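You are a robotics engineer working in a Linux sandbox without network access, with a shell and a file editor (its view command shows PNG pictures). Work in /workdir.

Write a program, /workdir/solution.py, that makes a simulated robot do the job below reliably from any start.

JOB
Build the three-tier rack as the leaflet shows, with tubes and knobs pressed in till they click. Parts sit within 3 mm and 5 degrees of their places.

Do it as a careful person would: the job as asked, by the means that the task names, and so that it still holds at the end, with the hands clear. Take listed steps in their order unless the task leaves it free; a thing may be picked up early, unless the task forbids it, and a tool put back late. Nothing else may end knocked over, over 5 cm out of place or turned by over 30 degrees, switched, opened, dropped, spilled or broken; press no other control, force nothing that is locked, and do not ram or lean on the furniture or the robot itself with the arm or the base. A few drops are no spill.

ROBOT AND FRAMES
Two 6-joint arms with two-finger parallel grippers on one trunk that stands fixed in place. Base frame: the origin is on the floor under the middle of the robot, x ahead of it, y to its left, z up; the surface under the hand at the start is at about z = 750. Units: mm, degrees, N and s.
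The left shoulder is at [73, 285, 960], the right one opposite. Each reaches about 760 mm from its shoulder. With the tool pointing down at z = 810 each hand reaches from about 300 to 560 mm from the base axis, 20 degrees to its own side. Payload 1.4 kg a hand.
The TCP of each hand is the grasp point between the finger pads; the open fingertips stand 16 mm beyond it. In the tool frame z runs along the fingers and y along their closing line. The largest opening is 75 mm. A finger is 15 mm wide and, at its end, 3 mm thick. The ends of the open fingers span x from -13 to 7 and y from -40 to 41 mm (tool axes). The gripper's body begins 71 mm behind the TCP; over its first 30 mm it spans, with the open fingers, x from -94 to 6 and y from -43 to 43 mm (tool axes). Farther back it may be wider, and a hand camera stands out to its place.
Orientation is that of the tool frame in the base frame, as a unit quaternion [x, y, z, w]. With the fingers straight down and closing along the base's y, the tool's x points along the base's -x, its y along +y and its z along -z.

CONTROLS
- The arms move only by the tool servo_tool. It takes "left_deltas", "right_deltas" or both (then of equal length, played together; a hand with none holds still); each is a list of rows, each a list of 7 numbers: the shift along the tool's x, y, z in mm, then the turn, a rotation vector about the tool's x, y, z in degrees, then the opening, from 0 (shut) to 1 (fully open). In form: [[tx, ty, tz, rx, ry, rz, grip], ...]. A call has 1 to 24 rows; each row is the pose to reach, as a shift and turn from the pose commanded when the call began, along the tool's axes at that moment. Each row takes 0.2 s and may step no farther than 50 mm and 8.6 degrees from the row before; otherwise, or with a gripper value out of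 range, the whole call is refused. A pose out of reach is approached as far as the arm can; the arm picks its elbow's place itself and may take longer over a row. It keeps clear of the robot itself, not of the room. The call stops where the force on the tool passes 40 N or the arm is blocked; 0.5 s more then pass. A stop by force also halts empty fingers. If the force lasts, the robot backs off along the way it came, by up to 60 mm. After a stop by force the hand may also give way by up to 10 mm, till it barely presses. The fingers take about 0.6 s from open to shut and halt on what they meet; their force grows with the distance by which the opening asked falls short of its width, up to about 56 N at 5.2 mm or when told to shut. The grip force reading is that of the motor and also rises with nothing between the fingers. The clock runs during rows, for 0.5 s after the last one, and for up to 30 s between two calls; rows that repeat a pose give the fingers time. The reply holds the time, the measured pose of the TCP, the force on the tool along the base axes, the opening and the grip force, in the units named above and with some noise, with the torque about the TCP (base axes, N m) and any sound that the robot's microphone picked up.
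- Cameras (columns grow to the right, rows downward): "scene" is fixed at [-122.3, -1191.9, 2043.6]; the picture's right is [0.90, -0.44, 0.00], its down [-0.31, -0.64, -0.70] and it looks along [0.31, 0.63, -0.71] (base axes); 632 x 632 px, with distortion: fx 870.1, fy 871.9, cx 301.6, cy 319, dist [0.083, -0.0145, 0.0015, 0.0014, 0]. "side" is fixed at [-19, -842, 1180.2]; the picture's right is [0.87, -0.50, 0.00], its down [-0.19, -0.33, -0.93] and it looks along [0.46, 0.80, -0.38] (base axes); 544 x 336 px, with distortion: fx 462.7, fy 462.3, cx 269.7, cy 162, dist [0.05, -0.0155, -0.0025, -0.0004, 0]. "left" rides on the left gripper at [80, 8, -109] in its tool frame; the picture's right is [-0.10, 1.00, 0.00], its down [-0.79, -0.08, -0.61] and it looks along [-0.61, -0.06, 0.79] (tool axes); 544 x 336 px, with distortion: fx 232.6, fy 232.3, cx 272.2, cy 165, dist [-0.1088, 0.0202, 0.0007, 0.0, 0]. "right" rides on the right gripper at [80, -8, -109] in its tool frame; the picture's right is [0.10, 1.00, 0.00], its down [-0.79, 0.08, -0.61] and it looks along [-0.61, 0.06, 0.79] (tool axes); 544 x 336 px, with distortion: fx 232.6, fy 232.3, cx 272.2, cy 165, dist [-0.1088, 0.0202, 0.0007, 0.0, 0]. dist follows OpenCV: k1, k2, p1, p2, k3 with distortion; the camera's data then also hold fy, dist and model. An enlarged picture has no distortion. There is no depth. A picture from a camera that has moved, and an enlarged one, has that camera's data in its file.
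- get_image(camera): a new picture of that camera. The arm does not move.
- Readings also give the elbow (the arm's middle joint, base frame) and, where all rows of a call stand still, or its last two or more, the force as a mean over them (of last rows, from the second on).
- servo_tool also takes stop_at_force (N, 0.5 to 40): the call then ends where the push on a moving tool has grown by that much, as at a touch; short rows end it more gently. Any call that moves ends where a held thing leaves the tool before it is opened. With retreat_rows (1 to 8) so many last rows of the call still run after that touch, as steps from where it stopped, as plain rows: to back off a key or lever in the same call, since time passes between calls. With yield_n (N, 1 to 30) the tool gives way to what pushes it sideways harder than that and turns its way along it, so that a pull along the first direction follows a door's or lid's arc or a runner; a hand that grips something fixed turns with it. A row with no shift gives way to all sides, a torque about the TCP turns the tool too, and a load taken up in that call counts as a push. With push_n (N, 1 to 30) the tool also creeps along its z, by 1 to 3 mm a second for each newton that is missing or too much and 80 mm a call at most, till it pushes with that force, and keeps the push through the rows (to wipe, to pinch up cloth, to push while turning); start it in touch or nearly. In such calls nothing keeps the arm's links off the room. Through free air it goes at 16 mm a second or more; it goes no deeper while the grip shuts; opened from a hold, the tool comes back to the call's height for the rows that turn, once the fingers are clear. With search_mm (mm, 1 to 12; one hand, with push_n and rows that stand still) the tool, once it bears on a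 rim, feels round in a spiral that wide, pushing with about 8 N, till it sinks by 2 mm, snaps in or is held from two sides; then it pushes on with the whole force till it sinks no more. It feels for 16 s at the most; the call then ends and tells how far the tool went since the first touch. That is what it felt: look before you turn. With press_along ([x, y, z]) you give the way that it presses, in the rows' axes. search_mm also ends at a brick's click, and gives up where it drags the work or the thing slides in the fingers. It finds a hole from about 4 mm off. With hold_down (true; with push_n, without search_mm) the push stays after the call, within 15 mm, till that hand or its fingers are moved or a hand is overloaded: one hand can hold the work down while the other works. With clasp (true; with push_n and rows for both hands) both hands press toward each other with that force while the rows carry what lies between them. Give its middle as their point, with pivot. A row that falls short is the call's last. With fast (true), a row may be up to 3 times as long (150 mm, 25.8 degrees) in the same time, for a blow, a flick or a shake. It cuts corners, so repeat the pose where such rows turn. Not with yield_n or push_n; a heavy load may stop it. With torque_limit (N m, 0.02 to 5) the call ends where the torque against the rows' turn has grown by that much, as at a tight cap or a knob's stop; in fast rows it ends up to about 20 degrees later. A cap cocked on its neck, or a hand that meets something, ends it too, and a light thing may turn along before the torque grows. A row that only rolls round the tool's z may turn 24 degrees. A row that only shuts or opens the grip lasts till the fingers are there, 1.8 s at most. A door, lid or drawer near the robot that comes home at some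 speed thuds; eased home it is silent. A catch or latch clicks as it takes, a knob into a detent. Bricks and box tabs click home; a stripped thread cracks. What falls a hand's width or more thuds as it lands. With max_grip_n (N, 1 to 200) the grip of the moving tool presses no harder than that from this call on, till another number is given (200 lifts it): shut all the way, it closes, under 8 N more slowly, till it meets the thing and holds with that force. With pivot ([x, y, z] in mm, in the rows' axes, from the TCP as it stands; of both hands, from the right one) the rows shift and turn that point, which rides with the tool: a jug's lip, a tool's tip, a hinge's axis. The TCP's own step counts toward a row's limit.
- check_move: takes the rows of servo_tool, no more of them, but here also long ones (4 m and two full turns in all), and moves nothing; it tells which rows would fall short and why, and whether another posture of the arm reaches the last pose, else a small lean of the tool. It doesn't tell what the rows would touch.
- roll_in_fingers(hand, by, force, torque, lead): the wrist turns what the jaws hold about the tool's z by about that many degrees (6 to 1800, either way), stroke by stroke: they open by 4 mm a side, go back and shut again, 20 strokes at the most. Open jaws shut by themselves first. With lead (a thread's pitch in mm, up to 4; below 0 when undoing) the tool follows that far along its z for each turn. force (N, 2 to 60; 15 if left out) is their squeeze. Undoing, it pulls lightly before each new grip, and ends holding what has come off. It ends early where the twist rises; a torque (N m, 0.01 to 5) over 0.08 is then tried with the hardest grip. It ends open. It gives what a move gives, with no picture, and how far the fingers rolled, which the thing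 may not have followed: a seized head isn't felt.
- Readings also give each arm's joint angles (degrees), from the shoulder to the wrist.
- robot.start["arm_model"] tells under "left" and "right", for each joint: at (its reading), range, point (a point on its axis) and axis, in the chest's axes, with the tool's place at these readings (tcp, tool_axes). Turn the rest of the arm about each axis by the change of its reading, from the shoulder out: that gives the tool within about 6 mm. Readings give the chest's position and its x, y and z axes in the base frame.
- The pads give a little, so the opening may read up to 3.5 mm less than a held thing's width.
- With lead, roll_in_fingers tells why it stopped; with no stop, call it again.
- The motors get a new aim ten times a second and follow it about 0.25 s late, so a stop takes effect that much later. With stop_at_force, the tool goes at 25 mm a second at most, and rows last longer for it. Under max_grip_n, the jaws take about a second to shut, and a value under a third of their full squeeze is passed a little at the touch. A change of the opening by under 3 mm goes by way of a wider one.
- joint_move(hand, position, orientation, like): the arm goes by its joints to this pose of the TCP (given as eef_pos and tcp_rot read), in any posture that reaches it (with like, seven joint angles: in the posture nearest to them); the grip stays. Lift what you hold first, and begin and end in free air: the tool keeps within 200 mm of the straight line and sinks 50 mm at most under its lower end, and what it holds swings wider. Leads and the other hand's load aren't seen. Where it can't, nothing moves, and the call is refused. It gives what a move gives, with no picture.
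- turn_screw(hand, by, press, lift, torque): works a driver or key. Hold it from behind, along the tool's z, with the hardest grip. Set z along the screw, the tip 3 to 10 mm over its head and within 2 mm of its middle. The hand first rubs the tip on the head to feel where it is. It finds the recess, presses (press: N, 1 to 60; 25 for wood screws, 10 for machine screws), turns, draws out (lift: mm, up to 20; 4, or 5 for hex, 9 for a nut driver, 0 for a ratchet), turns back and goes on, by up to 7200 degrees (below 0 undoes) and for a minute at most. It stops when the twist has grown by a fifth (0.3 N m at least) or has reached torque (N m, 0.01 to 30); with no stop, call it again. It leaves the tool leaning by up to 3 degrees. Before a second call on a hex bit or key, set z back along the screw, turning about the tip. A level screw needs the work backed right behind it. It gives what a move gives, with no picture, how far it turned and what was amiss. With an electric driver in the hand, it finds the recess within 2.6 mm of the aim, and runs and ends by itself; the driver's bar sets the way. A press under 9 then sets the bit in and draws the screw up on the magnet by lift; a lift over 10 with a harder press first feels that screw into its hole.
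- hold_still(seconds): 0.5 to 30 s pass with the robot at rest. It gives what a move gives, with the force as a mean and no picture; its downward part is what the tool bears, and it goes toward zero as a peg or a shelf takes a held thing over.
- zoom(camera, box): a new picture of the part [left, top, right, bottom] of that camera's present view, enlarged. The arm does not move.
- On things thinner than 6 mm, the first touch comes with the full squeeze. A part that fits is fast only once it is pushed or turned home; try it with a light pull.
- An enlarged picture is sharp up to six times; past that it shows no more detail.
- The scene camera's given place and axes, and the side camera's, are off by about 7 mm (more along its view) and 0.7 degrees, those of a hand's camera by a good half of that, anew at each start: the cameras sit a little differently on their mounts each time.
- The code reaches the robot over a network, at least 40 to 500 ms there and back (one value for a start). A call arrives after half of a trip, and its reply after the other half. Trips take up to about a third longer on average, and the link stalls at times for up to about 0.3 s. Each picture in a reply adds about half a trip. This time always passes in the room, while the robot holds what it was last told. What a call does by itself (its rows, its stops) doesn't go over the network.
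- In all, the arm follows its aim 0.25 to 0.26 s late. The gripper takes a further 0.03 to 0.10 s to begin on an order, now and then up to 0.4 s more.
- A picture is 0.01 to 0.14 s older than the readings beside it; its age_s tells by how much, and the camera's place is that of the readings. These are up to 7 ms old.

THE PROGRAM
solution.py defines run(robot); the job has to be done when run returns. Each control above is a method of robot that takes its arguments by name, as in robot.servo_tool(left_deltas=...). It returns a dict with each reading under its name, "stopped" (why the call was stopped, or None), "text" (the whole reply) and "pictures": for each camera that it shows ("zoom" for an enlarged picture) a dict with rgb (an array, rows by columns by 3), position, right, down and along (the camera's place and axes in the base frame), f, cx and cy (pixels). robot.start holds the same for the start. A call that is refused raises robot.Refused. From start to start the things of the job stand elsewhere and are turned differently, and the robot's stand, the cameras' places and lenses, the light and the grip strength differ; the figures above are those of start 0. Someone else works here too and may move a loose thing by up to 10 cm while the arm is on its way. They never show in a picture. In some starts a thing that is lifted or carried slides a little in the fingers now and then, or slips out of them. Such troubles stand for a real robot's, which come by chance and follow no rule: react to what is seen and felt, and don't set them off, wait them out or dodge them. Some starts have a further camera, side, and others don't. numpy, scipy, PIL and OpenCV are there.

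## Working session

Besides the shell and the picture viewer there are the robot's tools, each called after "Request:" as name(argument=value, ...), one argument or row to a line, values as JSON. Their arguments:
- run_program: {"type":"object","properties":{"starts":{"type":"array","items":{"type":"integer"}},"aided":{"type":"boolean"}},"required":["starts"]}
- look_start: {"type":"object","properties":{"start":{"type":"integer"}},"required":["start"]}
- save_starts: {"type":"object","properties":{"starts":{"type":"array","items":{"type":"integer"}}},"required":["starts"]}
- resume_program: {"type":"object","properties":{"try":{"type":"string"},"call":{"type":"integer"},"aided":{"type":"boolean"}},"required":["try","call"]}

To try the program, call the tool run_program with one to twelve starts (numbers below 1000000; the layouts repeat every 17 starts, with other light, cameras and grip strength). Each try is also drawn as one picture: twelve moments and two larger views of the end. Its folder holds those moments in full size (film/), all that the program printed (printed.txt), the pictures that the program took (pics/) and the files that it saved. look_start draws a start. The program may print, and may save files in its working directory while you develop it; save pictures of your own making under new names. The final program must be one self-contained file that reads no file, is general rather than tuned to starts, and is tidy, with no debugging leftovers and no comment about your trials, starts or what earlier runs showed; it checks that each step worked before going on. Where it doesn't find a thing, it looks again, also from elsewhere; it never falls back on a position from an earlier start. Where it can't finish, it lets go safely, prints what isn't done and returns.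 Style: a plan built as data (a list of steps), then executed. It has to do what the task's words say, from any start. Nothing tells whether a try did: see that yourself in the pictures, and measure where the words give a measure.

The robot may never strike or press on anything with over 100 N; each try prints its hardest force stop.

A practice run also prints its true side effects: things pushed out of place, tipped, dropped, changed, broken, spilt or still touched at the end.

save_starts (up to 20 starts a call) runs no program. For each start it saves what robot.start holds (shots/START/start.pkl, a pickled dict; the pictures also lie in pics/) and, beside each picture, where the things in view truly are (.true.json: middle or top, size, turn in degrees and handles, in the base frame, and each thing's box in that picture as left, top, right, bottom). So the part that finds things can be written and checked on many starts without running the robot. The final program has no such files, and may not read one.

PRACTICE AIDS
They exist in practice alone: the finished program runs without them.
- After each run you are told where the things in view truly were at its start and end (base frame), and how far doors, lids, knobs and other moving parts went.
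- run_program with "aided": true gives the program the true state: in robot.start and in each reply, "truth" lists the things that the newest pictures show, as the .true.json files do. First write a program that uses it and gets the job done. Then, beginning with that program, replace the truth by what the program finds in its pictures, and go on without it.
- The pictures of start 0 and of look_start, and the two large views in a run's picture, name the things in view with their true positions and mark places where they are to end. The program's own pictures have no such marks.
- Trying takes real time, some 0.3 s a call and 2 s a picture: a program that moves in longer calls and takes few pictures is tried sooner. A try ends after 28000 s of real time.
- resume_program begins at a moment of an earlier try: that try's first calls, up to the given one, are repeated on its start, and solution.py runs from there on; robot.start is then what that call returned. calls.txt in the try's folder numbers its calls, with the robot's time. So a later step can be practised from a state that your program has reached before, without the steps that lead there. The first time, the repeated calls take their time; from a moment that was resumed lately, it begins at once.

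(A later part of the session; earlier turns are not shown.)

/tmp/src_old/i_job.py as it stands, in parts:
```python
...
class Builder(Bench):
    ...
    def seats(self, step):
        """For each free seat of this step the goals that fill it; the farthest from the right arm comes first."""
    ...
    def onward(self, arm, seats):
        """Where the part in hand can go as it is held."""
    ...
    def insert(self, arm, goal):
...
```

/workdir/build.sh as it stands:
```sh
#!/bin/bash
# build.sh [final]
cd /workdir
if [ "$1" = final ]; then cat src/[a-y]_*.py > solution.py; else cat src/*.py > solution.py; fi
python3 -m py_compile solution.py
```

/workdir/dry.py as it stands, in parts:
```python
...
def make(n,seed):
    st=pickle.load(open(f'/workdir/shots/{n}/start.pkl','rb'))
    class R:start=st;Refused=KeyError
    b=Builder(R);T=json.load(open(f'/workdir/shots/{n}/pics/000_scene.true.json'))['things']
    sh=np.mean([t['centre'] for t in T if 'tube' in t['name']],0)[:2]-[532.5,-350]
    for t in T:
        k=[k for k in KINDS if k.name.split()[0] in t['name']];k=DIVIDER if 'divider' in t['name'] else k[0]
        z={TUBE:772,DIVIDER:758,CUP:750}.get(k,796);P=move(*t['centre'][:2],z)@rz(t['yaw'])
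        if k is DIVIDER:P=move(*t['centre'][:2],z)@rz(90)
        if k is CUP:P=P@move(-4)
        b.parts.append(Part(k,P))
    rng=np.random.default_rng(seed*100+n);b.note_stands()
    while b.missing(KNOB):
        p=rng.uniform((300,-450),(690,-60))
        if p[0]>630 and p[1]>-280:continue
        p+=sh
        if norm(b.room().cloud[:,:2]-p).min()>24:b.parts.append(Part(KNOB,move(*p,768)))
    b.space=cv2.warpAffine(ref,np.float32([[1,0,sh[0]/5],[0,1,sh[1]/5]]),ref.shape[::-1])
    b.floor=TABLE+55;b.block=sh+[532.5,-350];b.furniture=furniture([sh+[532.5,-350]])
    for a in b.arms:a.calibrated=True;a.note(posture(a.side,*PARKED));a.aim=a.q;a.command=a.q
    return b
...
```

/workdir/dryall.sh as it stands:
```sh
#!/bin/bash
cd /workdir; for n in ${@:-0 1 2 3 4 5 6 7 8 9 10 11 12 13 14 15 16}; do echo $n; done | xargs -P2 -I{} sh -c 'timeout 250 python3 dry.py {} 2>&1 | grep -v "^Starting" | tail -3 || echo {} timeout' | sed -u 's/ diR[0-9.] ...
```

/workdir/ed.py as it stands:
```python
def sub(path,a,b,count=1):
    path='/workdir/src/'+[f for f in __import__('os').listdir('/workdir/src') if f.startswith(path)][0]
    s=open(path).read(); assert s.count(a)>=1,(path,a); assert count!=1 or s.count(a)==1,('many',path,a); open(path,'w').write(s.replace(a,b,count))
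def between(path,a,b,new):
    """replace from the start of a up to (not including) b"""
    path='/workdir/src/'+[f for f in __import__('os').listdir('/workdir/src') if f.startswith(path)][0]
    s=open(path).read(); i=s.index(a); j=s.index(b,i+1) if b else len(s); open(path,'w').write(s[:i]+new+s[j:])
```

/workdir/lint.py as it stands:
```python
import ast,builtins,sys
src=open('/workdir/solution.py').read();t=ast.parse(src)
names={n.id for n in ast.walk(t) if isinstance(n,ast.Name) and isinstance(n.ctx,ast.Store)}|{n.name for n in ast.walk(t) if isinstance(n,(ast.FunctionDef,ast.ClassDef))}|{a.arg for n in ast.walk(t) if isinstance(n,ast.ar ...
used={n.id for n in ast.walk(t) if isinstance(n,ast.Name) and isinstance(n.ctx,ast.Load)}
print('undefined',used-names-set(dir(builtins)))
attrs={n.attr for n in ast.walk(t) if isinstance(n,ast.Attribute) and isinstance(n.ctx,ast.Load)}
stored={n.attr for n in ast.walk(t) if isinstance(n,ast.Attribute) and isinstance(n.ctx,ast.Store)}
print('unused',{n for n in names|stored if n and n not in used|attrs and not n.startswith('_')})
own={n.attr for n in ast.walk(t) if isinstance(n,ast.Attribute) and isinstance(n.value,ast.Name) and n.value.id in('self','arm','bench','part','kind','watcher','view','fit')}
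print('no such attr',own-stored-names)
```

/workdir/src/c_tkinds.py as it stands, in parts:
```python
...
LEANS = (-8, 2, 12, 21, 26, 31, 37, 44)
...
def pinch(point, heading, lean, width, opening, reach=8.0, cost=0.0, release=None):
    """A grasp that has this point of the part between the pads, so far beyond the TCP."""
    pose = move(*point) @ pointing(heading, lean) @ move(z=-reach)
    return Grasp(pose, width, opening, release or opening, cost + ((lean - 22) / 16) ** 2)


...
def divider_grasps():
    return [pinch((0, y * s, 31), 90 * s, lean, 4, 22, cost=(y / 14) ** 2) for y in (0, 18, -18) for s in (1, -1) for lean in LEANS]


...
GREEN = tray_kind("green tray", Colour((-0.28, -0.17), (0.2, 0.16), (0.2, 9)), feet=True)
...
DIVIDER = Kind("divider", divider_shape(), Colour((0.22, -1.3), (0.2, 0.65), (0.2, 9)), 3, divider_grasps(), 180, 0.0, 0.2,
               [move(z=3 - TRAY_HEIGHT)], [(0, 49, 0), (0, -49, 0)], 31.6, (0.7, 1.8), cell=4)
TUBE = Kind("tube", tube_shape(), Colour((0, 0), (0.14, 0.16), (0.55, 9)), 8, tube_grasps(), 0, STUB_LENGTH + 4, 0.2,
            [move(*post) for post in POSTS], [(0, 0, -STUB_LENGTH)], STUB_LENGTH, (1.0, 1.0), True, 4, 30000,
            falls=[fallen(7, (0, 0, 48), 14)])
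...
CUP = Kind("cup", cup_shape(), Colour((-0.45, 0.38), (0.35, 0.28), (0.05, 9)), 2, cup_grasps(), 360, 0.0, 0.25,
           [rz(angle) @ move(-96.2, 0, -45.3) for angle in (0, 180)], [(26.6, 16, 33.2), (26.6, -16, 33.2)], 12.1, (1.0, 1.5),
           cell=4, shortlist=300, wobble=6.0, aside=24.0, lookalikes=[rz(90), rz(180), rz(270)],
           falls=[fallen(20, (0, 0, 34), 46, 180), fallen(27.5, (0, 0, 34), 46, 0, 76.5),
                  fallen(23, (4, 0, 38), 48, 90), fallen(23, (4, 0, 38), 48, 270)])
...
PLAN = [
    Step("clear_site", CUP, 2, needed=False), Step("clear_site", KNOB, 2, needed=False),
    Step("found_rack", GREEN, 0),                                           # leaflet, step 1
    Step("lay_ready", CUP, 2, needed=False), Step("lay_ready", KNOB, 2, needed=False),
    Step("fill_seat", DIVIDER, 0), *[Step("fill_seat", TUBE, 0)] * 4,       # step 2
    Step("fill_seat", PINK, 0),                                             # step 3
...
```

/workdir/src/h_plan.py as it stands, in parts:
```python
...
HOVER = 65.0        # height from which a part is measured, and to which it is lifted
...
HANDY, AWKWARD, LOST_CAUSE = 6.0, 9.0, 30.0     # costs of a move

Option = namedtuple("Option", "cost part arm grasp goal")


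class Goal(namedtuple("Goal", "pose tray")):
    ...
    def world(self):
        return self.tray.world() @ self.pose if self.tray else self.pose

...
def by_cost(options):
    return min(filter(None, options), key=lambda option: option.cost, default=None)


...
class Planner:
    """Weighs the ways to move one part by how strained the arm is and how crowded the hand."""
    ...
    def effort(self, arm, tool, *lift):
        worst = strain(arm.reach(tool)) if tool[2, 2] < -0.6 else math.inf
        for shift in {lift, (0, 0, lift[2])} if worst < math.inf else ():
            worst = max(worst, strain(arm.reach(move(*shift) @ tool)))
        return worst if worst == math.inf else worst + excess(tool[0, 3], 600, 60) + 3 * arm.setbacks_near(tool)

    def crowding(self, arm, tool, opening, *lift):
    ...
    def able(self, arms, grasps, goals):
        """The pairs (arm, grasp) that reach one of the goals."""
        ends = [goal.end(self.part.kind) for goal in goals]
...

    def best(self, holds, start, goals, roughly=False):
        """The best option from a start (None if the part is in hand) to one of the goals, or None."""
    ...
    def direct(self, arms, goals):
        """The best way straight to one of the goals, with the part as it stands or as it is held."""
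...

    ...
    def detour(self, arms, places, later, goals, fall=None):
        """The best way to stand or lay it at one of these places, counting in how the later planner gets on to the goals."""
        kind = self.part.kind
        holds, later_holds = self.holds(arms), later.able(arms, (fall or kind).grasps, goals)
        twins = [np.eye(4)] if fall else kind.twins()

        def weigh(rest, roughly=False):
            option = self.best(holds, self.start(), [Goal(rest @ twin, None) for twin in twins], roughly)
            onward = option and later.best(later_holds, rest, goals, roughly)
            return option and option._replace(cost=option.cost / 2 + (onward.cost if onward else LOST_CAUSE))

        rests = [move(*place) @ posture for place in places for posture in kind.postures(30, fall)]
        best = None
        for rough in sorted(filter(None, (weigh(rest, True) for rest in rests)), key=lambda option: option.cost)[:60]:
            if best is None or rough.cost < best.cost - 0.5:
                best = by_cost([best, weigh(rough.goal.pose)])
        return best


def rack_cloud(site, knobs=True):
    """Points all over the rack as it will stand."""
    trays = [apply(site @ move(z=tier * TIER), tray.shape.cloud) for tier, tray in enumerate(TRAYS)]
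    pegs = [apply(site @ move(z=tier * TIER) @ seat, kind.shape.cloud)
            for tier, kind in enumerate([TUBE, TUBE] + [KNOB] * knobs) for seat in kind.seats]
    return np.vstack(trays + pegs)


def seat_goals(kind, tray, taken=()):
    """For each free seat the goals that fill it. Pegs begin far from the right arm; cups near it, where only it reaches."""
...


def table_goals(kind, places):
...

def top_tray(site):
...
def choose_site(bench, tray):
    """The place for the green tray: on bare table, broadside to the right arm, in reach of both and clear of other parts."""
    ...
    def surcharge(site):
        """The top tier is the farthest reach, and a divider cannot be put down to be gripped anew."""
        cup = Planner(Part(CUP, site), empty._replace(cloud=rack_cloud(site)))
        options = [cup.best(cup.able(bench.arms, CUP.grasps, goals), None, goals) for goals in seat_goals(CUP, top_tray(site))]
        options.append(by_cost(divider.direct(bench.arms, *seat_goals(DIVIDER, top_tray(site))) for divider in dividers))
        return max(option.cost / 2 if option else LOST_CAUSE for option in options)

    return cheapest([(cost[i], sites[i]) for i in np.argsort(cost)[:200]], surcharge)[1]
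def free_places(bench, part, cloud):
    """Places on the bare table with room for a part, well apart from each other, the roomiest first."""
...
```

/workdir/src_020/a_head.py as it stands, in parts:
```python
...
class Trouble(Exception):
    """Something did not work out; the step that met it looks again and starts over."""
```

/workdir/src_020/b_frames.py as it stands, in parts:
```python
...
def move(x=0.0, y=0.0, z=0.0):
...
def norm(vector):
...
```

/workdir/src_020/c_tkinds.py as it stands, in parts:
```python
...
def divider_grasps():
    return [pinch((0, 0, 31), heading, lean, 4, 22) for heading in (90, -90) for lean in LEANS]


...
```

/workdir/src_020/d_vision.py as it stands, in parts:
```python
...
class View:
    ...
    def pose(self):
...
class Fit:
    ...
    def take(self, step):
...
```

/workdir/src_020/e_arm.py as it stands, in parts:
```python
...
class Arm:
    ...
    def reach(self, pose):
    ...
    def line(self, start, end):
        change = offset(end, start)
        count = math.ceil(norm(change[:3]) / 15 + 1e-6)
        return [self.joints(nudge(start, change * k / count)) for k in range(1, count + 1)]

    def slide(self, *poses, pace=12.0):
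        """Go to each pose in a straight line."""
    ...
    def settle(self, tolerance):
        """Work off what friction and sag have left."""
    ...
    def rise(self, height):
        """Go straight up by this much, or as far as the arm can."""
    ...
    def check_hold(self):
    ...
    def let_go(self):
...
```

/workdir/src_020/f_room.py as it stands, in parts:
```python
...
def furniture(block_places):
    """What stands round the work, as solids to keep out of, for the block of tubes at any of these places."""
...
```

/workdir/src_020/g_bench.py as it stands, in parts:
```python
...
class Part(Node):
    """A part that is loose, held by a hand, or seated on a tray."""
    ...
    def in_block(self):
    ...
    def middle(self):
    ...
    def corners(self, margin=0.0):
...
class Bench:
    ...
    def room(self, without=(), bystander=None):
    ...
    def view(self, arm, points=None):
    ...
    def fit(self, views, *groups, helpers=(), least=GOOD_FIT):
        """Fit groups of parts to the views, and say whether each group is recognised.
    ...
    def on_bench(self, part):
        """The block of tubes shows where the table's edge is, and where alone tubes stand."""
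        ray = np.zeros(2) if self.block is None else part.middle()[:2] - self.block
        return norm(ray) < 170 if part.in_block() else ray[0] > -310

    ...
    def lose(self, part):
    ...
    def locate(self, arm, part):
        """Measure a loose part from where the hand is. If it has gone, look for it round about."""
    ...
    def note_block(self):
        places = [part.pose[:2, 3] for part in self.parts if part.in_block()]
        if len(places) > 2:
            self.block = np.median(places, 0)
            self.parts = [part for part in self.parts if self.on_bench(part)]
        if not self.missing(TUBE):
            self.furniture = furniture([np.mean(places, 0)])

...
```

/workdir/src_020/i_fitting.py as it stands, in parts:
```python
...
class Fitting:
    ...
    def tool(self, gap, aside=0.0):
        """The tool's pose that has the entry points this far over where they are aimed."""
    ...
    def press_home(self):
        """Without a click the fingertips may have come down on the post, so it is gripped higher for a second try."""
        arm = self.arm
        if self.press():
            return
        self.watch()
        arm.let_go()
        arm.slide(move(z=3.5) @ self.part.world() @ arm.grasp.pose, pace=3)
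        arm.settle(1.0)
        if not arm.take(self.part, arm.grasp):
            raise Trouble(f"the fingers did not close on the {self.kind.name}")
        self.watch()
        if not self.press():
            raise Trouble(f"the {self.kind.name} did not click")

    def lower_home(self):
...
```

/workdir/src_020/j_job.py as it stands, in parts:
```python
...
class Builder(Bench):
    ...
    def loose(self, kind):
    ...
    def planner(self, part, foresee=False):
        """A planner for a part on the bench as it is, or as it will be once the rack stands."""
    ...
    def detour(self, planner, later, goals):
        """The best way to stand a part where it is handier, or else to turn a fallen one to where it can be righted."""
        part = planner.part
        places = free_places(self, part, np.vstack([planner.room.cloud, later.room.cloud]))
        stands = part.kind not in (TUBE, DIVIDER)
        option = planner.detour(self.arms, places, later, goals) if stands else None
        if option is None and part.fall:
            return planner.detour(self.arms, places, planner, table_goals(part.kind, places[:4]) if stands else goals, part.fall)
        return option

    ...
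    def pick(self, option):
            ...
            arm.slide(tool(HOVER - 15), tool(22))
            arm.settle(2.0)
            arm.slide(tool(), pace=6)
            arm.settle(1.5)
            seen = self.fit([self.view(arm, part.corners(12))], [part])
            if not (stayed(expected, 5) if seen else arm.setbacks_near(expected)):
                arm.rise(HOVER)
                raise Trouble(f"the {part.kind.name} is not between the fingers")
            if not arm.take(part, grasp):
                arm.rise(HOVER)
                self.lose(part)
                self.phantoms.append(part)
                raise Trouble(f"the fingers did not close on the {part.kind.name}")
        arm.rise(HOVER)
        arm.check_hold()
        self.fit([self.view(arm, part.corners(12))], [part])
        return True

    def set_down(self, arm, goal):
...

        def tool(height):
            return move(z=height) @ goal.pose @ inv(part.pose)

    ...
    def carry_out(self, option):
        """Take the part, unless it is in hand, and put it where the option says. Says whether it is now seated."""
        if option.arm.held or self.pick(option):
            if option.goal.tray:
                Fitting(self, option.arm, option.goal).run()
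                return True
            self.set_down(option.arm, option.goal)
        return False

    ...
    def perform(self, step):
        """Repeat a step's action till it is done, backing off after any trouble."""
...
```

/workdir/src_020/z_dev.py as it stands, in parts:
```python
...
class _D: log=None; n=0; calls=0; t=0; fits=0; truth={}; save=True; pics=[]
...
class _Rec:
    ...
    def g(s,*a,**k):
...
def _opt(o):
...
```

```bash
cd /workdir; python3 - <<'E'
from ed import *
sub('c_t','''    return [pinch((0, y * s, 31), 90 * s, lean, 4, 22, cost=(y / 14) ** 2) for y in (0, 18, -18) for s in (1, -1) for lean in LEANS]
''','''    return [pinch((0, 0, 31), heading, lean, 4, 22) for heading in (90, -90) for lean in LEANS]
''')
sub('h_','''Option = namedtuple("Option", "cost part arm grasp goal")
''','''Option = namedtuple("Option", "cost part arm grasp goal regrip", defaults=[None])   # regrip: the grasp to change to at the goal
''')
sub('h_','''                best = by_cost([best, weigh(rough.goal.pose)])
        return best
''','''                best = by_cost([best, weigh(rough.goal.pose)])
        return best

    def regrip(self, arms, places, goals):
        """The best way to stand it between the fingers at one of these places, and to take it there at another lean."""
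        kind, options = self.part.kind, []
        for rest in table_goals(kind, places):
            if down := self.direct(arms, [rest]):
                holds = [(down.arm, grasp) for grasp in kind.grasps if grasp.pose[:3, 1] @ down.grasp.pose[:3, 1] > 0]
                if onward := self.best(holds, rest.pose, goals):
                    options.append(down._replace(cost=down.cost / 2 + onward.cost, regrip=onward.grasp))
        return by_cost(options)
''')
sub('h_','''        """The top tier is the farthest reach, and a divider cannot be put down to be gripped anew."""
        cup = Planner(Part(CUP, site), empty._replace(cloud=rack_cloud(site)))
        options = [cup.best(cup.able(bench.arms, CUP.grasps, goals), None, goals) for goals in seat_goals(CUP, top_tray(site))]
        options.append(by_cost(divider.direct(bench.arms, *seat_goals(DIVIDER, top_tray(site))) for divider in dividers))
        return max(option.cost / 2 if option else LOST_CAUSE for option in options)
''','''        """The top tier is the farthest reach."""
        cup = Planner(Part(CUP, site), empty._replace(cloud=rack_cloud(site)))
        cups = [cup.best(cup.able(bench.arms, CUP.grasps, goals), None, goals) for goals in seat_goals(CUP, top_tray(site))]
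        divider = by_cost(planner.direct(bench.arms, *seat_goals(DIVIDER, top_tray(site))) for planner in dividers)
        return max(divider.cost if divider else AWKWARD, *(option.cost if option else 2 * LOST_CAUSE for option in cups)) / 2
''')
sub('j_','''        stands = part.kind not in (TUBE, DIVIDER)
        option = planner.detour(self.arms, places, later, goals) if stands else None
''','''        if part.kind is DIVIDER:
            return planner.regrip(self.arms, places, goals)
        stands = part.kind is not TUBE
        option = planner.detour(self.arms, places, later, goals) if stands else None
''')
between('j_','''            if not arm.take(part, grasp):
                arm.rise(HOVER)
                self.lose(part)''','''        def tool(height):
            return move(z=height) @ goal.pose''','''            self.lift(arm, part, grasp)
        return True

    def lift(self, arm, part, grasp):
        """Shut the fingers on a part, raise it, and measure how it sits in them."""
        taken = arm.take(part, grasp)
        arm.rise(HOVER)
        if not taken:
            self.lose(part)
            self.phantoms.append(part)
            raise Trouble(f"the fingers did not close on the {part.kind.name}")
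        arm.check_hold()
        self.fit([self.view(arm, part.corners(12))], [part])

    def set_down(self, arm, goal, regrip=None):
        """Stand the part in hand on the table and measure it there, or take it up again at once with another grasp."""
        part = arm.held

''')
sub('j_','''        arm.let_go()
        arm.rise(HOVER)
        self.locate(arm, part)
''','''        arm.let_go()
        if regrip:
            arm.slide(part.world() @ regrip.pose, pace=5)
            arm.settle(1.5)
            self.lift(arm, part, regrip)
        else:
            arm.rise(HOVER)
            self.locate(arm, part)
''')
sub('j_','''            self.set_down(option.arm, option.goal)
        return False''','''            self.set_down(option.arm, option.goal, option.regrip)
        return False''')
sub('e_','''        count = math.ceil(norm(change[:3]) / 15 + 1e-6)
''','''        count = math.ceil(max(norm(change[:3]) / 15, norm(change[3:]) / 4, 1e-6))
''')
E
./build.sh; python3 lint.py; time ./dryall.sh 1 12 2 8
```

```text
undefined set()
unused {'pics', 'persistent_load', 'glob', 'persistent_id', 'found_rack', 'lay_ready', 'fill_seat', 'clear_site'}
no such attr set()
SEARCH TROUBLE Trouble('there is no way to take a divider to its place') fill_seat|choose 1 step 17
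SEARCH TROUBLE Trouble('there is no way to take a divider to its place') fill_seat|choose 12 step 17
SEARCH TROUBLE Trouble('there is no way to take a divider to its place') fill_seat|choose 8 step 17
2 ok step 24 65s sim 827s site [ 320.   80.] -30 noview [] knL2.2* grL0.7* cuL5.6* cuL11.6* piL3.1 crL1.4 diR1.2 knL4.1 knR4.8 knR2.8 knR4.6 cuL5.5 cuR10.4 set()
real	1m46.309s
user	2m52.404s
sys	0m0.464s
```

```bash
cd /workdir; cat > /tmp/w/d2.py <<'E'
import sys;sys.path.insert(0,'/workdir')
from dry import *
import dry
n,step=int(sys.argv[1]),int(sys.argv[2]);b=make(n,0);S._D.n=-1;b.site=choose_site(b,b.loose(GREEN)[0])
for s in PLAN[:step]:b.perform(s)
s=PLAN[step];tray=b.trays[s.tier];seats=seat_goals(s.kind,tray,[p for p in b.parts if p.parent is tray])
p=b.loose(DIVIDER)[0];pl=b.planner(p);places=free_places(b,p,pl.room.cloud);print(b.site[:2,3],[tuple(q[:2]) for q in places])
for rest in table_goals(DIVIDER,places):
    d=pl.direct(b.arms,[rest])
    if d:
        holds=[(d.arm,g) for g in DIVIDER.grasps if g.pose[:3,1]@d.grasp.pose[:3,1]>0]
        print(S._opt(d)[-110:],[ (round(pl.effort(a,rest.pose@g.pose,0,0,HOVER),1),round(pl.crowding(a,rest.pose@g.pose,22,0,0,HOVER),1)) for a,g in holds[-3:]])
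print(pl.best(pl.able(b.arms,DIVIDER.grasps,seats[0]),None,seats[0]))
S.draw_map=None
E
python3 /tmp/w/d2.py 8 17 | cut -c1-260 | head -30
```

```text
[ 330.   10.] [(np.float64(560.0), np.float64(0.0)), (np.float64(395.0), np.float64(525.0)), (np.float64(590.0), np.float64(-45.0)), (np.float64(440.0), np.float64(510.0)), (np.float64(410.0), np.float64(570.0)), (np.float64(350.0), np.float64(495.0)), (np.flo
Option(cost=np.float64(0.2932132953964069), part=<solution.Part object at 0x7f63f6d13ac0>, arm=<solution.Arm object at 0x7f63f6d84f50>, grasp=Grasp(pose=array([[-0. , -1. ,  0. , -0. ],
       [-0.9,  0. ,  0.4, -3.5],
       [-0.4,  0. , -0.9, 38.2],
       [ 0. ,  0. ,  0. ,  1. ]]), width=4, opening=22, release=22, cost=0.0625), goal=Goal(pose=array([[ -1.,  -0.,   0.,   0.],
       [  0.,  -1.,   0.,   0.],
       [  0.,   0.,   1., -35.],
       [  0.,   0.,   0.,   1.]]), tray=<solution.Part object at 0x7f63dc6b0b90>), regrip=None)
```

```bash
cd /workdir; python3 - <<'E'
from ed import *
sub('g_','''        ray = np.zeros(2) if self.block is None else part.middle()[:2] - self.block
''','''        ray = np.zeros(2) if self.block is None else (part.middle() - self.block)[:2]
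''')
sub('g_','''        places = [part.pose[:2, 3] for part in self.parts if part.in_block()]
''','''        places = [part.pose[:3, 3] for part in self.parts if part.in_block()]
''')
sub('g_','''furniture([np.mean(places, 0)])''','''furniture([np.mean(places, 0)[:2]])''')
sub('j_','''            return planner.regrip(self.arms, places, goals)
''','''            block_is_empty = self.block is not None and not self.loose(TUBE)
            return planner.regrip(self.arms, places + [self.block] * block_is_empty, goals)
''')
E
sed -i 's/b.block=sh+\[532.5,-350\]/b.block=np.r_[sh+[532.5,-350],772]/' dry.py
./build.sh; time ./dryall.sh 1 12 8 14
```

```text
1 ok step 24 52s sim 833s site [ 320.   80.] -30 noview [] cuL8.9* knL2.4* grL1.0* cuL4.2* diR0.7 tuL0.1 tuR0.4 tuR0.1 tuR1.8 piL0.8 crL1.2 diR5.6* knL3.8 knR3.9 knR3.5 knR2.7 cuL5.5 cuR4.4 set()
12 ok step 24 62s sim 834s site [ 320.   80.] -30 noview [] knL2.3* grL0.8* diR0.7 tuL0.1 tuR0.4 tuR0.1 tuR1.8 piL1.5 crL1.2 diR5.6* knL2.6 knL2.4 knR4.0 knL3.5 cuL6.2 cuL38.6* cuL14.6* cuR5.3 set()
8 ok step 24 49s sim 791s site [ 330.   10.] -30 noview [] cuL6.5* grL0.9* cuL9.3* piL1.8 crL2.0 diR5.5* knR3.5 knR3.1 knR3.0 knR3.9 cuL6.0 cuR6.8 set()
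14 ok step 24 67s sim 802s site [320. -20.] 150 noview [] cuL5.0* knL2.3* grL0.9* cuR7.3* piL0.6 crL1.5 diR4.4 knR3.4 knR3.4 knR3.9 knL3.6 cuL3.7 cuR2.8 set()
real	2m10.432s
user	3m42.543s
sys	0m0.570s
```

Request:
run_program(
  starts=[18,24,19,21,23,25],
)

```text
start 18: the program ran to its end; ended at 1341 s after 964 calls; force stops 0; side effects: none; picture: runs/021_start18/film.png
truly, at the start (base frame, mm): green bottom tray middle [441.0, 100.0, 773.0], turned 14.0 degrees; pink middle tray middle [581.0, 456.0, 775.0], turned 174.0 degrees; cream top tray middle [326.0, 357.0, 777.0], turned -49.0 degrees; hanging cup middle [319.0, 601.0, 774.0], turned -78.0 degrees; hanging cup middle [232.0, 54.0, 774.0], turned 67.0 degrees; tray divider middle [295.0, -80.0, 781.0], turned -90.0 degrees; tray divider middle [295.0, -150.0, 781.0], turned -90.0 degrees; tray divider middle [295.0, -220.0, 781.0], turned -90.0 degrees; rack tube middle [510.0, -66.0, 808.0], turned 90.0 degrees; rack tube middle [510.0, -122.0, 808.0], turned 90.0 degrees; rack tube middle [510.0, -178.0, 808.0], turned 90.0 degrees; rack tube middle [510.0, -234.0, 808.0], turned 90.0 degrees; rack tube middle [455.0, -66.0, 808.0], turned 90.0 degrees; rack tube middle [455.0, -122.0, 808.0], turned 90.0 degrees; rack tube middle [455.0, -178.0, 808.0], turned 90.0 degrees; rack tube middle [455.0, -234.0, 808.0], turned 90.0 degrees
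truly, at the end (base frame, mm): green bottom tray middle [367.0, 81.0, 773.0], turned -32.0 degrees; pink middle tray middle [367.0, 81.0, 890.0], turned 148.0 degrees; cream top tray middle [368.0, 80.0, 1003.0], turned -32.0 degrees; hanging cup middle [319.0, 601.0, 774.0], turned -78.0 degrees; hanging cup middle [605.0, 298.0, 774.0], turned -2.0 degrees; tray divider middle [367.0, 81.0, 898.0], turned -32.0 degrees; tray divider middle [367.0, 82.0, 785.0], turned -32.0 degrees; tray divider middle [368.0, 81.0, 1011.0], turned -32.0 degrees; rack tube middle [315.0, 159.0, 833.0], turned 139.0 degrees; rack tube middle [273.0, 93.0, 833.0], turned 139.0 degrees; rack tube middle [315.0, 159.0, 946.0], turned 139.0 degrees; rack tube middle [274.0, 93.0, 946.0], turned 159.0 degrees; rack tube middle [460.0, 69.0, 833.0], turned 100.0 degrees; rack tube middle [419.0, 3.0, 833.0], turned 119.0 degrees; rack tube middle [460.0, 68.0, 946.0], turned 120.0 degrees; rack tube middle [419.0, 2.0, 946.0], turned 119.0 degrees
Starting over: the divider is not between the fingers
Starting over: the divider is not between the fingers
Starting over: the cup does not get to the tray
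Starting over: the cup does not get to the tray
Starting over: the cup does not get to the tray
Starting over: the cup does not get to the tray
Starting over: the cup does not get to the tray
Starting over: the cup does not get to the tray
Starting over: the cup does not get to the tray
Giving up: the cup did not get to its place
Not in place: cup (tier 3), cup (tier 3)
step 22 calls 964 sim 1341s cpu 109s mem 295

start 24: the program ran to its end; ended at 1285 s after 1021 calls; force stops 0; side effects: none; picture: runs/021_start24/film.png
truly, at the start (base frame, mm): green bottom tray middle [523.0, -22.0, 773.0], turned -114.0 degrees; pink middle tray middle [534.0, 240.0, 777.0], turned -91.0 degrees; cream top tray middle [332.0, 232.0, 777.0], turned 137.0 degrees; hanging cup middle [276.0, 7.0, 774.0], turned 129.0 degrees; hanging cup middle [328.0, -127.0, 774.0], turned -57.0 degrees; tray divider middle [345.0, -280.0, 781.0], turned -90.0 degrees; tray divider middle [345.0, -350.0, 781.0], turned -90.0 degrees; tray divider middle [345.0, -420.0, 781.0], turned -90.0 degrees; rack tube middle [560.0, -266.0, 808.0], turned 90.0 degrees; rack tube middle [560.0, -322.0, 808.0], turned 90.0 degrees; rack tube middle [560.0, -378.0, 808.0], turned 90.0 degrees; rack tube middle [560.0, -434.0, 808.0], turned 90.0 degrees; rack tube middle [505.0, -266.0, 808.0], turned 90.0 degrees; rack tube middle [505.0, -322.0, 808.0], turned 90.0 degrees; rack tube middle [505.0, -378.0, 808.0], turned 90.0 degrees; rack tube middle [505.0, -434.0, 808.0], turned 90.0 degrees
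truly, at the end (base frame, mm): green bottom tray middle [341.0, 9.0, 773.0], turned -30.0 degrees; pink middle tray middle [340.0, 9.0, 890.0], turned -30.0 degrees; cream top tray middle [340.0, 9.0, 1003.0], turned 150.0 degrees; hanging cup middle [419.0, -38.0, 1000.0], turned 150.0 degrees; hanging cup middle [261.0, 56.0, 1000.0], turned -30.0 degrees; tray divider middle [340.0, 10.0, 1011.0], turned -30.0 degrees; tray divider middle [341.0, 10.0, 785.0], turned -30.0 degrees; tray divider middle [340.0, 10.0, 898.0], turned -30.0 degrees; rack tube middle [286.0, 86.0, 833.0], turned 141.0 degrees; rack tube middle [247.0, 18.0, 833.0], turned 141.0 degrees; rack tube middle [286.0, 86.0, 946.0], turned 140.0 degrees; rack tube middle [247.0, 18.0, 946.0], turned 161.0 degrees; rack tube middle [434.0, 0.0, 833.0], turned 121.0 degrees; rack tube middle [395.0, -67.0, 833.0], turned 121.0 degrees; rack tube middle [434.0, 0.0, 946.0], turned 119.0 degrees; rack tube middle [395.0, -68.0, 946.0], turned 140.0 degrees
Starting over: the knob is not between the fingers
Starting over: the divider is not between the fingers
The rack is built.
step 24 calls 1021 sim 1285s cpu 135s mem 278

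start 19: the program ran to its end; ended at 1166 s after 941 calls; force stops 0; side effects: none; picture: runs/021_start19/film.png
truly, at the start (base frame, mm): green bottom tray middle [492.0, 184.0, 773.0], turned -14.0 degrees; pink middle tray middle [625.0, 447.0, 775.0], turned -176.0 degrees; cream top tray middle [400.0, 415.0, 777.0], turned -90.0 degrees; hanging cup middle [296.0, 278.0, 779.0], turned 107.0 degrees; hanging cup middle [281.0, 546.0, 779.0], turned 2.0 degrees; tray divider middle [334.0, -86.0, 781.0], turned -88.0 degrees; tray divider middle [336.0, -156.0, 781.0], turned -88.0 degrees; tray divider middle [339.0, -226.0, 781.0], turned -88.0 degrees; rack tube middle [548.0, -64.0, 808.0], turned 92.0 degrees; rack tube middle [550.0, -120.0, 808.0], turned 92.0 degrees; rack tube middle [552.0, -175.0, 808.0], turned 92.0 degrees; rack tube middle [554.0, -231.0, 808.0], turned 92.0 degrees; rack tube middle [493.0, -66.0, 808.0], turned 92.0 degrees; rack tube middle [495.0, -122.0, 808.0], turned 92.0 degrees; rack tube middle [497.0, -178.0, 808.0], turned 92.0 degrees; rack tube middle [499.0, -234.0, 808.0], turned 92.0 degrees
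truly, at the end (base frame, mm): green bottom tray middle [340.0, 72.0, 773.0], turned -28.0 degrees; pink middle tray middle [339.0, 72.0, 890.0], turned 152.0 degrees; cream top tray middle [338.0, 72.0, 1003.0], turned 152.0 degrees; hanging cup middle [493.0, 20.0, 774.0], turned -178.0 degrees; hanging cup middle [539.0, 262.0, 774.0], turned 1.0 degrees; tray divider middle [340.0, 73.0, 785.0], turned -28.0 degrees; tray divider middle [339.0, 73.0, 898.0], turned -29.0 degrees; tray divider middle [338.0, 73.0, 1011.0], turned -28.0 degrees; rack tube middle [396.0, -3.0, 833.0], turned 123.0 degrees; rack tube middle [246.0, 79.0, 833.0], turned 143.0 degrees; rack tube middle [283.0, 147.0, 946.0], turned 143.0 degrees; rack tube middle [245.0, 79.0, 946.0], turned 163.0 degrees; rack tube middle [434.0, 66.0, 833.0], turned 123.0 degrees; rack tube middle [283.0, 148.0, 833.0], turned 142.0 degrees; rack tube middle [433.0, 66.0, 946.0], turned 122.0 degrees; rack tube middle [396.0, -3.0, 946.0], turned 144.0 degrees
Starting over: there is no way to take a knob to its place
Starting over: there is no way to take a knob to its place
Starting over: there is no way to take a knob to its place
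Starting over: there is no way to take a knob to its place
Starting over: there is no way to take a knob to its place
Starting over: there is no way to take a knob to its place
Starting over: there is no way to take a knob to its place
Giving up: the knob did not get to its place
Not in place: knob (tier 3), cup (tier 3), cup (tier 3)
step 21 calls 941 sim 1166s cpu 166s mem 279

start 21: the program ran to its end; ended at 1433 s after 1057 calls; force stops 0; side effects: none; picture: runs/021_start21/film.png
truly, at the start (base frame, mm): green bottom tray middle [504.0, -7.0, 773.0], turned -71.0 degrees; pink middle tray middle [590.0, 317.0, 777.0], turned -6.0 degrees; cream top tray middle [400.0, 265.0, 777.0], turned -90.0 degrees; hanging cup middle [356.0, 41.0, 774.0], turned 42.0 degrees; hanging cup middle [248.0, 165.0, 780.0], turned 61.0 degrees; tray divider middle [345.0, -230.0, 781.0], turned -90.0 degrees; tray divider middle [345.0, -300.0, 781.0], turned -90.0 degrees; tray divider middle [345.0, -370.0, 781.0], turned -90.0 degrees; rack tube middle [560.0, -216.0, 808.0], turned 90.0 degrees; rack tube middle [560.0, -272.0, 808.0], turned 90.0 degrees; rack tube middle [560.0, -328.0, 808.0], turned 90.0 degrees; rack tube middle [560.0, -384.0, 808.0], turned 90.0 degrees; rack tube middle [505.0, -216.0, 808.0], turned 90.0 degrees; rack tube middle [505.0, -272.0, 808.0], turned 90.0 degrees; rack tube middle [505.0, -328.0, 808.0], turned 90.0 degrees; rack tube middle [505.0, -384.0, 808.0], turned 90.0 degrees
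truly, at the end (base frame, mm): green bottom tray middle [342.0, -1.0, 773.0], turned -45.0 degrees; pink middle tray middle [342.0, -1.0, 890.0], turned -45.0 degrees; cream top tray middle [343.0, -2.0, 1003.0], turned -45.0 degrees; hanging cup middle [408.0, -67.0, 1000.0], turned 135.0 degrees; hanging cup middle [512.0, 570.0, 774.0], turned 30.0 degrees; tray divider middle [342.0, -1.0, 785.0], turned -45.0 degrees; tray divider middle [342.0, -2.0, 1011.0], turned -45.0 degrees; tray divider middle [342.0, -1.0, 898.0], turned -45.0 degrees; rack tube middle [430.0, -34.0, 833.0], turned 105.0 degrees; rack tube middle [374.0, -89.0, 833.0], turned 125.0 degrees; rack tube middle [430.0, -35.0, 946.0], turned 126.0 degrees; rack tube middle [375.0, -90.0, 946.0], turned 125.0 degrees; rack tube middle [309.0, 87.0, 833.0], turned 124.0 degrees; rack tube middle [254.0, 32.0, 833.0], turned 145.0 degrees; rack tube middle [310.0, 87.0, 946.0], turned 145.0 degrees; rack tube middle [254.0, 32.0, 946.0], turned 166.0 degrees
Starting over: the divider is not between the fingers
Starting over: the cup does not get to the tray
Starting over: the cup does not get to the tray
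Starting over: the cup does not get to the tray
Starting over: the cup does not get to the tray
Starting over: the cup does not get to the tray
Starting over: the cup does not get to the tray
Starting over: the cup does not get to the tray
Giving up: the cup did not get to its place
Not in place: cup (tier 3)
step 23 calls 1057 sim 1433s cpu 133s mem 280

start 23: the program ran to its end; ended at 3081 s after 2665 calls; force stops 0; side effects: none; picture: runs/021_start23/film.png
truly, at the start (base frame, mm): green bottom tray middle [483.0, 63.0, 773.0], turned 139.0 degrees; pink middle tray middle [547.0, 381.0, 777.0], turned -93.0 degrees; cream top tray middle [337.0, 318.0, 777.0], turned -19.0 degrees; hanging cup middle [392.0, 479.0, 782.0], turned -1.0 degrees; hanging cup middle [516.0, 218.0, 774.0], turned 131.0 degrees; tray divider middle [345.0, -130.0, 781.0], turned -90.0 degrees; tray divider middle [345.0, -200.0, 781.0], turned -90.0 degrees; tray divider middle [345.0, -270.0, 781.0], turned -90.0 degrees; rack tube middle [560.0, -116.0, 808.0], turned 90.0 degrees; rack tube middle [560.0, -172.0, 808.0], turned 90.0 degrees; rack tube middle [560.0, -228.0, 808.0], turned 90.0 degrees; rack tube middle [560.0, -284.0, 808.0], turned 90.0 degrees; rack tube middle [505.0, -116.0, 808.0], turned 90.0 degrees; rack tube middle [505.0, -172.0, 808.0], turned 90.0 degrees; rack tube middle [505.0, -228.0, 808.0], turned 90.0 degrees; rack tube middle [505.0, -284.0, 808.0], turned 90.0 degrees
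truly, at the end (base frame, mm): green bottom tray middle [329.0, 35.0, 773.0], turned 150.0 degrees; pink middle tray middle [329.0, 35.0, 890.0], turned 150.0 degrees; cream top tray middle [328.0, 35.0, 1003.0], turned -29.0 degrees; hanging cup middle [392.0, 479.0, 782.0], turned -1.0 degrees; hanging cup middle [497.0, -9.0, 774.0], turned 150.0 degrees; tray divider middle [328.0, 34.0, 785.0], turned -29.0 degrees; tray divider middle [328.0, 36.0, 1011.0], turned -30.0 degrees; tray divider middle [328.0, 36.0, 898.0], turned -29.0 degrees; rack tube middle [384.0, -41.0, 833.0], turned 100.0 degrees; rack tube middle [236.0, 43.0, 833.0], turned 140.0 degrees; rack tube middle [273.0, 111.0, 946.0], turned 160.0 degrees; rack tube middle [235.0, 43.0, 946.0], turned 160.0 degrees; rack tube middle [423.0, 27.0, 833.0], turned 120.0 degrees; rack tube middle [274.0, 111.0, 833.0], turned 139.0 degrees; rack tube middle [422.0, 27.0, 946.0], turned 139.0 degrees; rack tube middle [384.0, -41.0, 946.0], turned 120.0 degrees
Starting over: no knob is to be seen
Starting over: no knob is to be seen
Starting over: no knob is to be seen
Starting over: no knob is to be seen
Starting over: no knob is to be seen
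Starting over: no knob is to be seen
Starting over: no knob is to be seen
Giving up: the knob did not get to its place
Not in place: knob (tier 3), cup (tier 3), cup (tier 3)
step 21 calls 2665 sim 3081s cpu 819s mem 295

start 25: the program ran to its end; ended at 1259 s after 1018 calls; force stops 0; side effects: none; picture: runs/021_start25/film.png
truly, at the start (base frame, mm): green bottom tray middle [445.0, 33.0, 773.0], turned 0.0 degrees; pink middle tray middle [508.0, 288.0, 777.0], turned -93.0 degrees; cream top tray middle [368.0, 296.0, 777.0], turned -93.0 degrees; hanging cup middle [235.0, 164.0, 778.0], turned -78.0 degrees; hanging cup middle [292.0, 93.0, 774.0], turned 82.0 degrees; tray divider middle [288.0, -182.0, 781.0], turned -90.0 degrees; tray divider middle [288.0, -252.0, 781.0], turned -90.0 degrees; tray divider middle [288.0, -322.0, 781.0], turned -90.0 degrees; rack tube middle [503.0, -168.0, 808.0], turned 90.0 degrees; rack tube middle [503.0, -224.0, 808.0], turned 90.0 degrees; rack tube middle [503.0, -280.0, 808.0], turned 90.0 degrees; rack tube middle [503.0, -336.0, 808.0], turned 90.0 degrees; rack tube middle [448.0, -168.0, 808.0], turned 90.0 degrees; rack tube middle [448.0, -224.0, 808.0], turned 90.0 degrees; rack tube middle [448.0, -280.0, 808.0], turned 90.0 degrees; rack tube middle [448.0, -336.0, 808.0], turned 90.0 degrees
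truly, at the end (base frame, mm): green bottom tray middle [330.0, -2.0, 773.0], turned -30.0 degrees; pink middle tray middle [330.0, -2.0, 890.0], turned 150.0 degrees; cream top tray middle [331.0, -3.0, 1003.0], turned 150.0 degrees; hanging cup middle [235.0, 164.0, 778.0], turned -78.0 degrees; hanging cup middle [252.0, 43.0, 1000.0], turned -30.0 degrees; tray divider middle [329.0, -3.0, 785.0], turned -30.0 degrees; tray divider middle [330.0, -2.0, 898.0], turned -30.0 degrees; tray divider middle [330.0, -3.0, 1011.0], turned -30.0 degrees; rack tube middle [276.0, 75.0, 833.0], turned 120.0 degrees; rack tube middle [236.0, 7.0, 833.0], turned 140.0 degrees; rack tube middle [276.0, 74.0, 946.0], turned 139.0 degrees; rack tube middle [237.0, 7.0, 946.0], turned 140.0 degrees; rack tube middle [423.0, -12.0, 833.0], turned 101.0 degrees; rack tube middle [384.0, -79.0, 833.0], turned 100.0 degrees; rack tube middle [424.0, -12.0, 946.0], turned 120.0 degrees; rack tube middle [385.0, -79.0, 946.0], turned 120.0 degrees
Starting over: the divider is not between the fingers
Starting over: something holds the right hand back
Starting over: the cup does not get to the tray
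Starting over: the cup does not get to the tray
Starting over: the cup does not get to the tray
Starting over: the cup does not get to the tray
Starting over: the cup does not get to the tray
Starting over: the cup does not get to the tray
Starting over: there is no way to take a cup to its place
Starting over: there is no way to take a cup to its place
Starting over: there is no way to take a cup to its place
Starting over: there is no way to take a cup to its place
Starting over: there is no way to take a cup to its place
Starting over: there is no way to take a cup to its place
Starting over: there is no way to take a cup to its place
Giving up: the cup did not get to its place
Not in place: cup (tier 3)
step 23 calls 1018 sim 1259s cpu 156s mem 278
```

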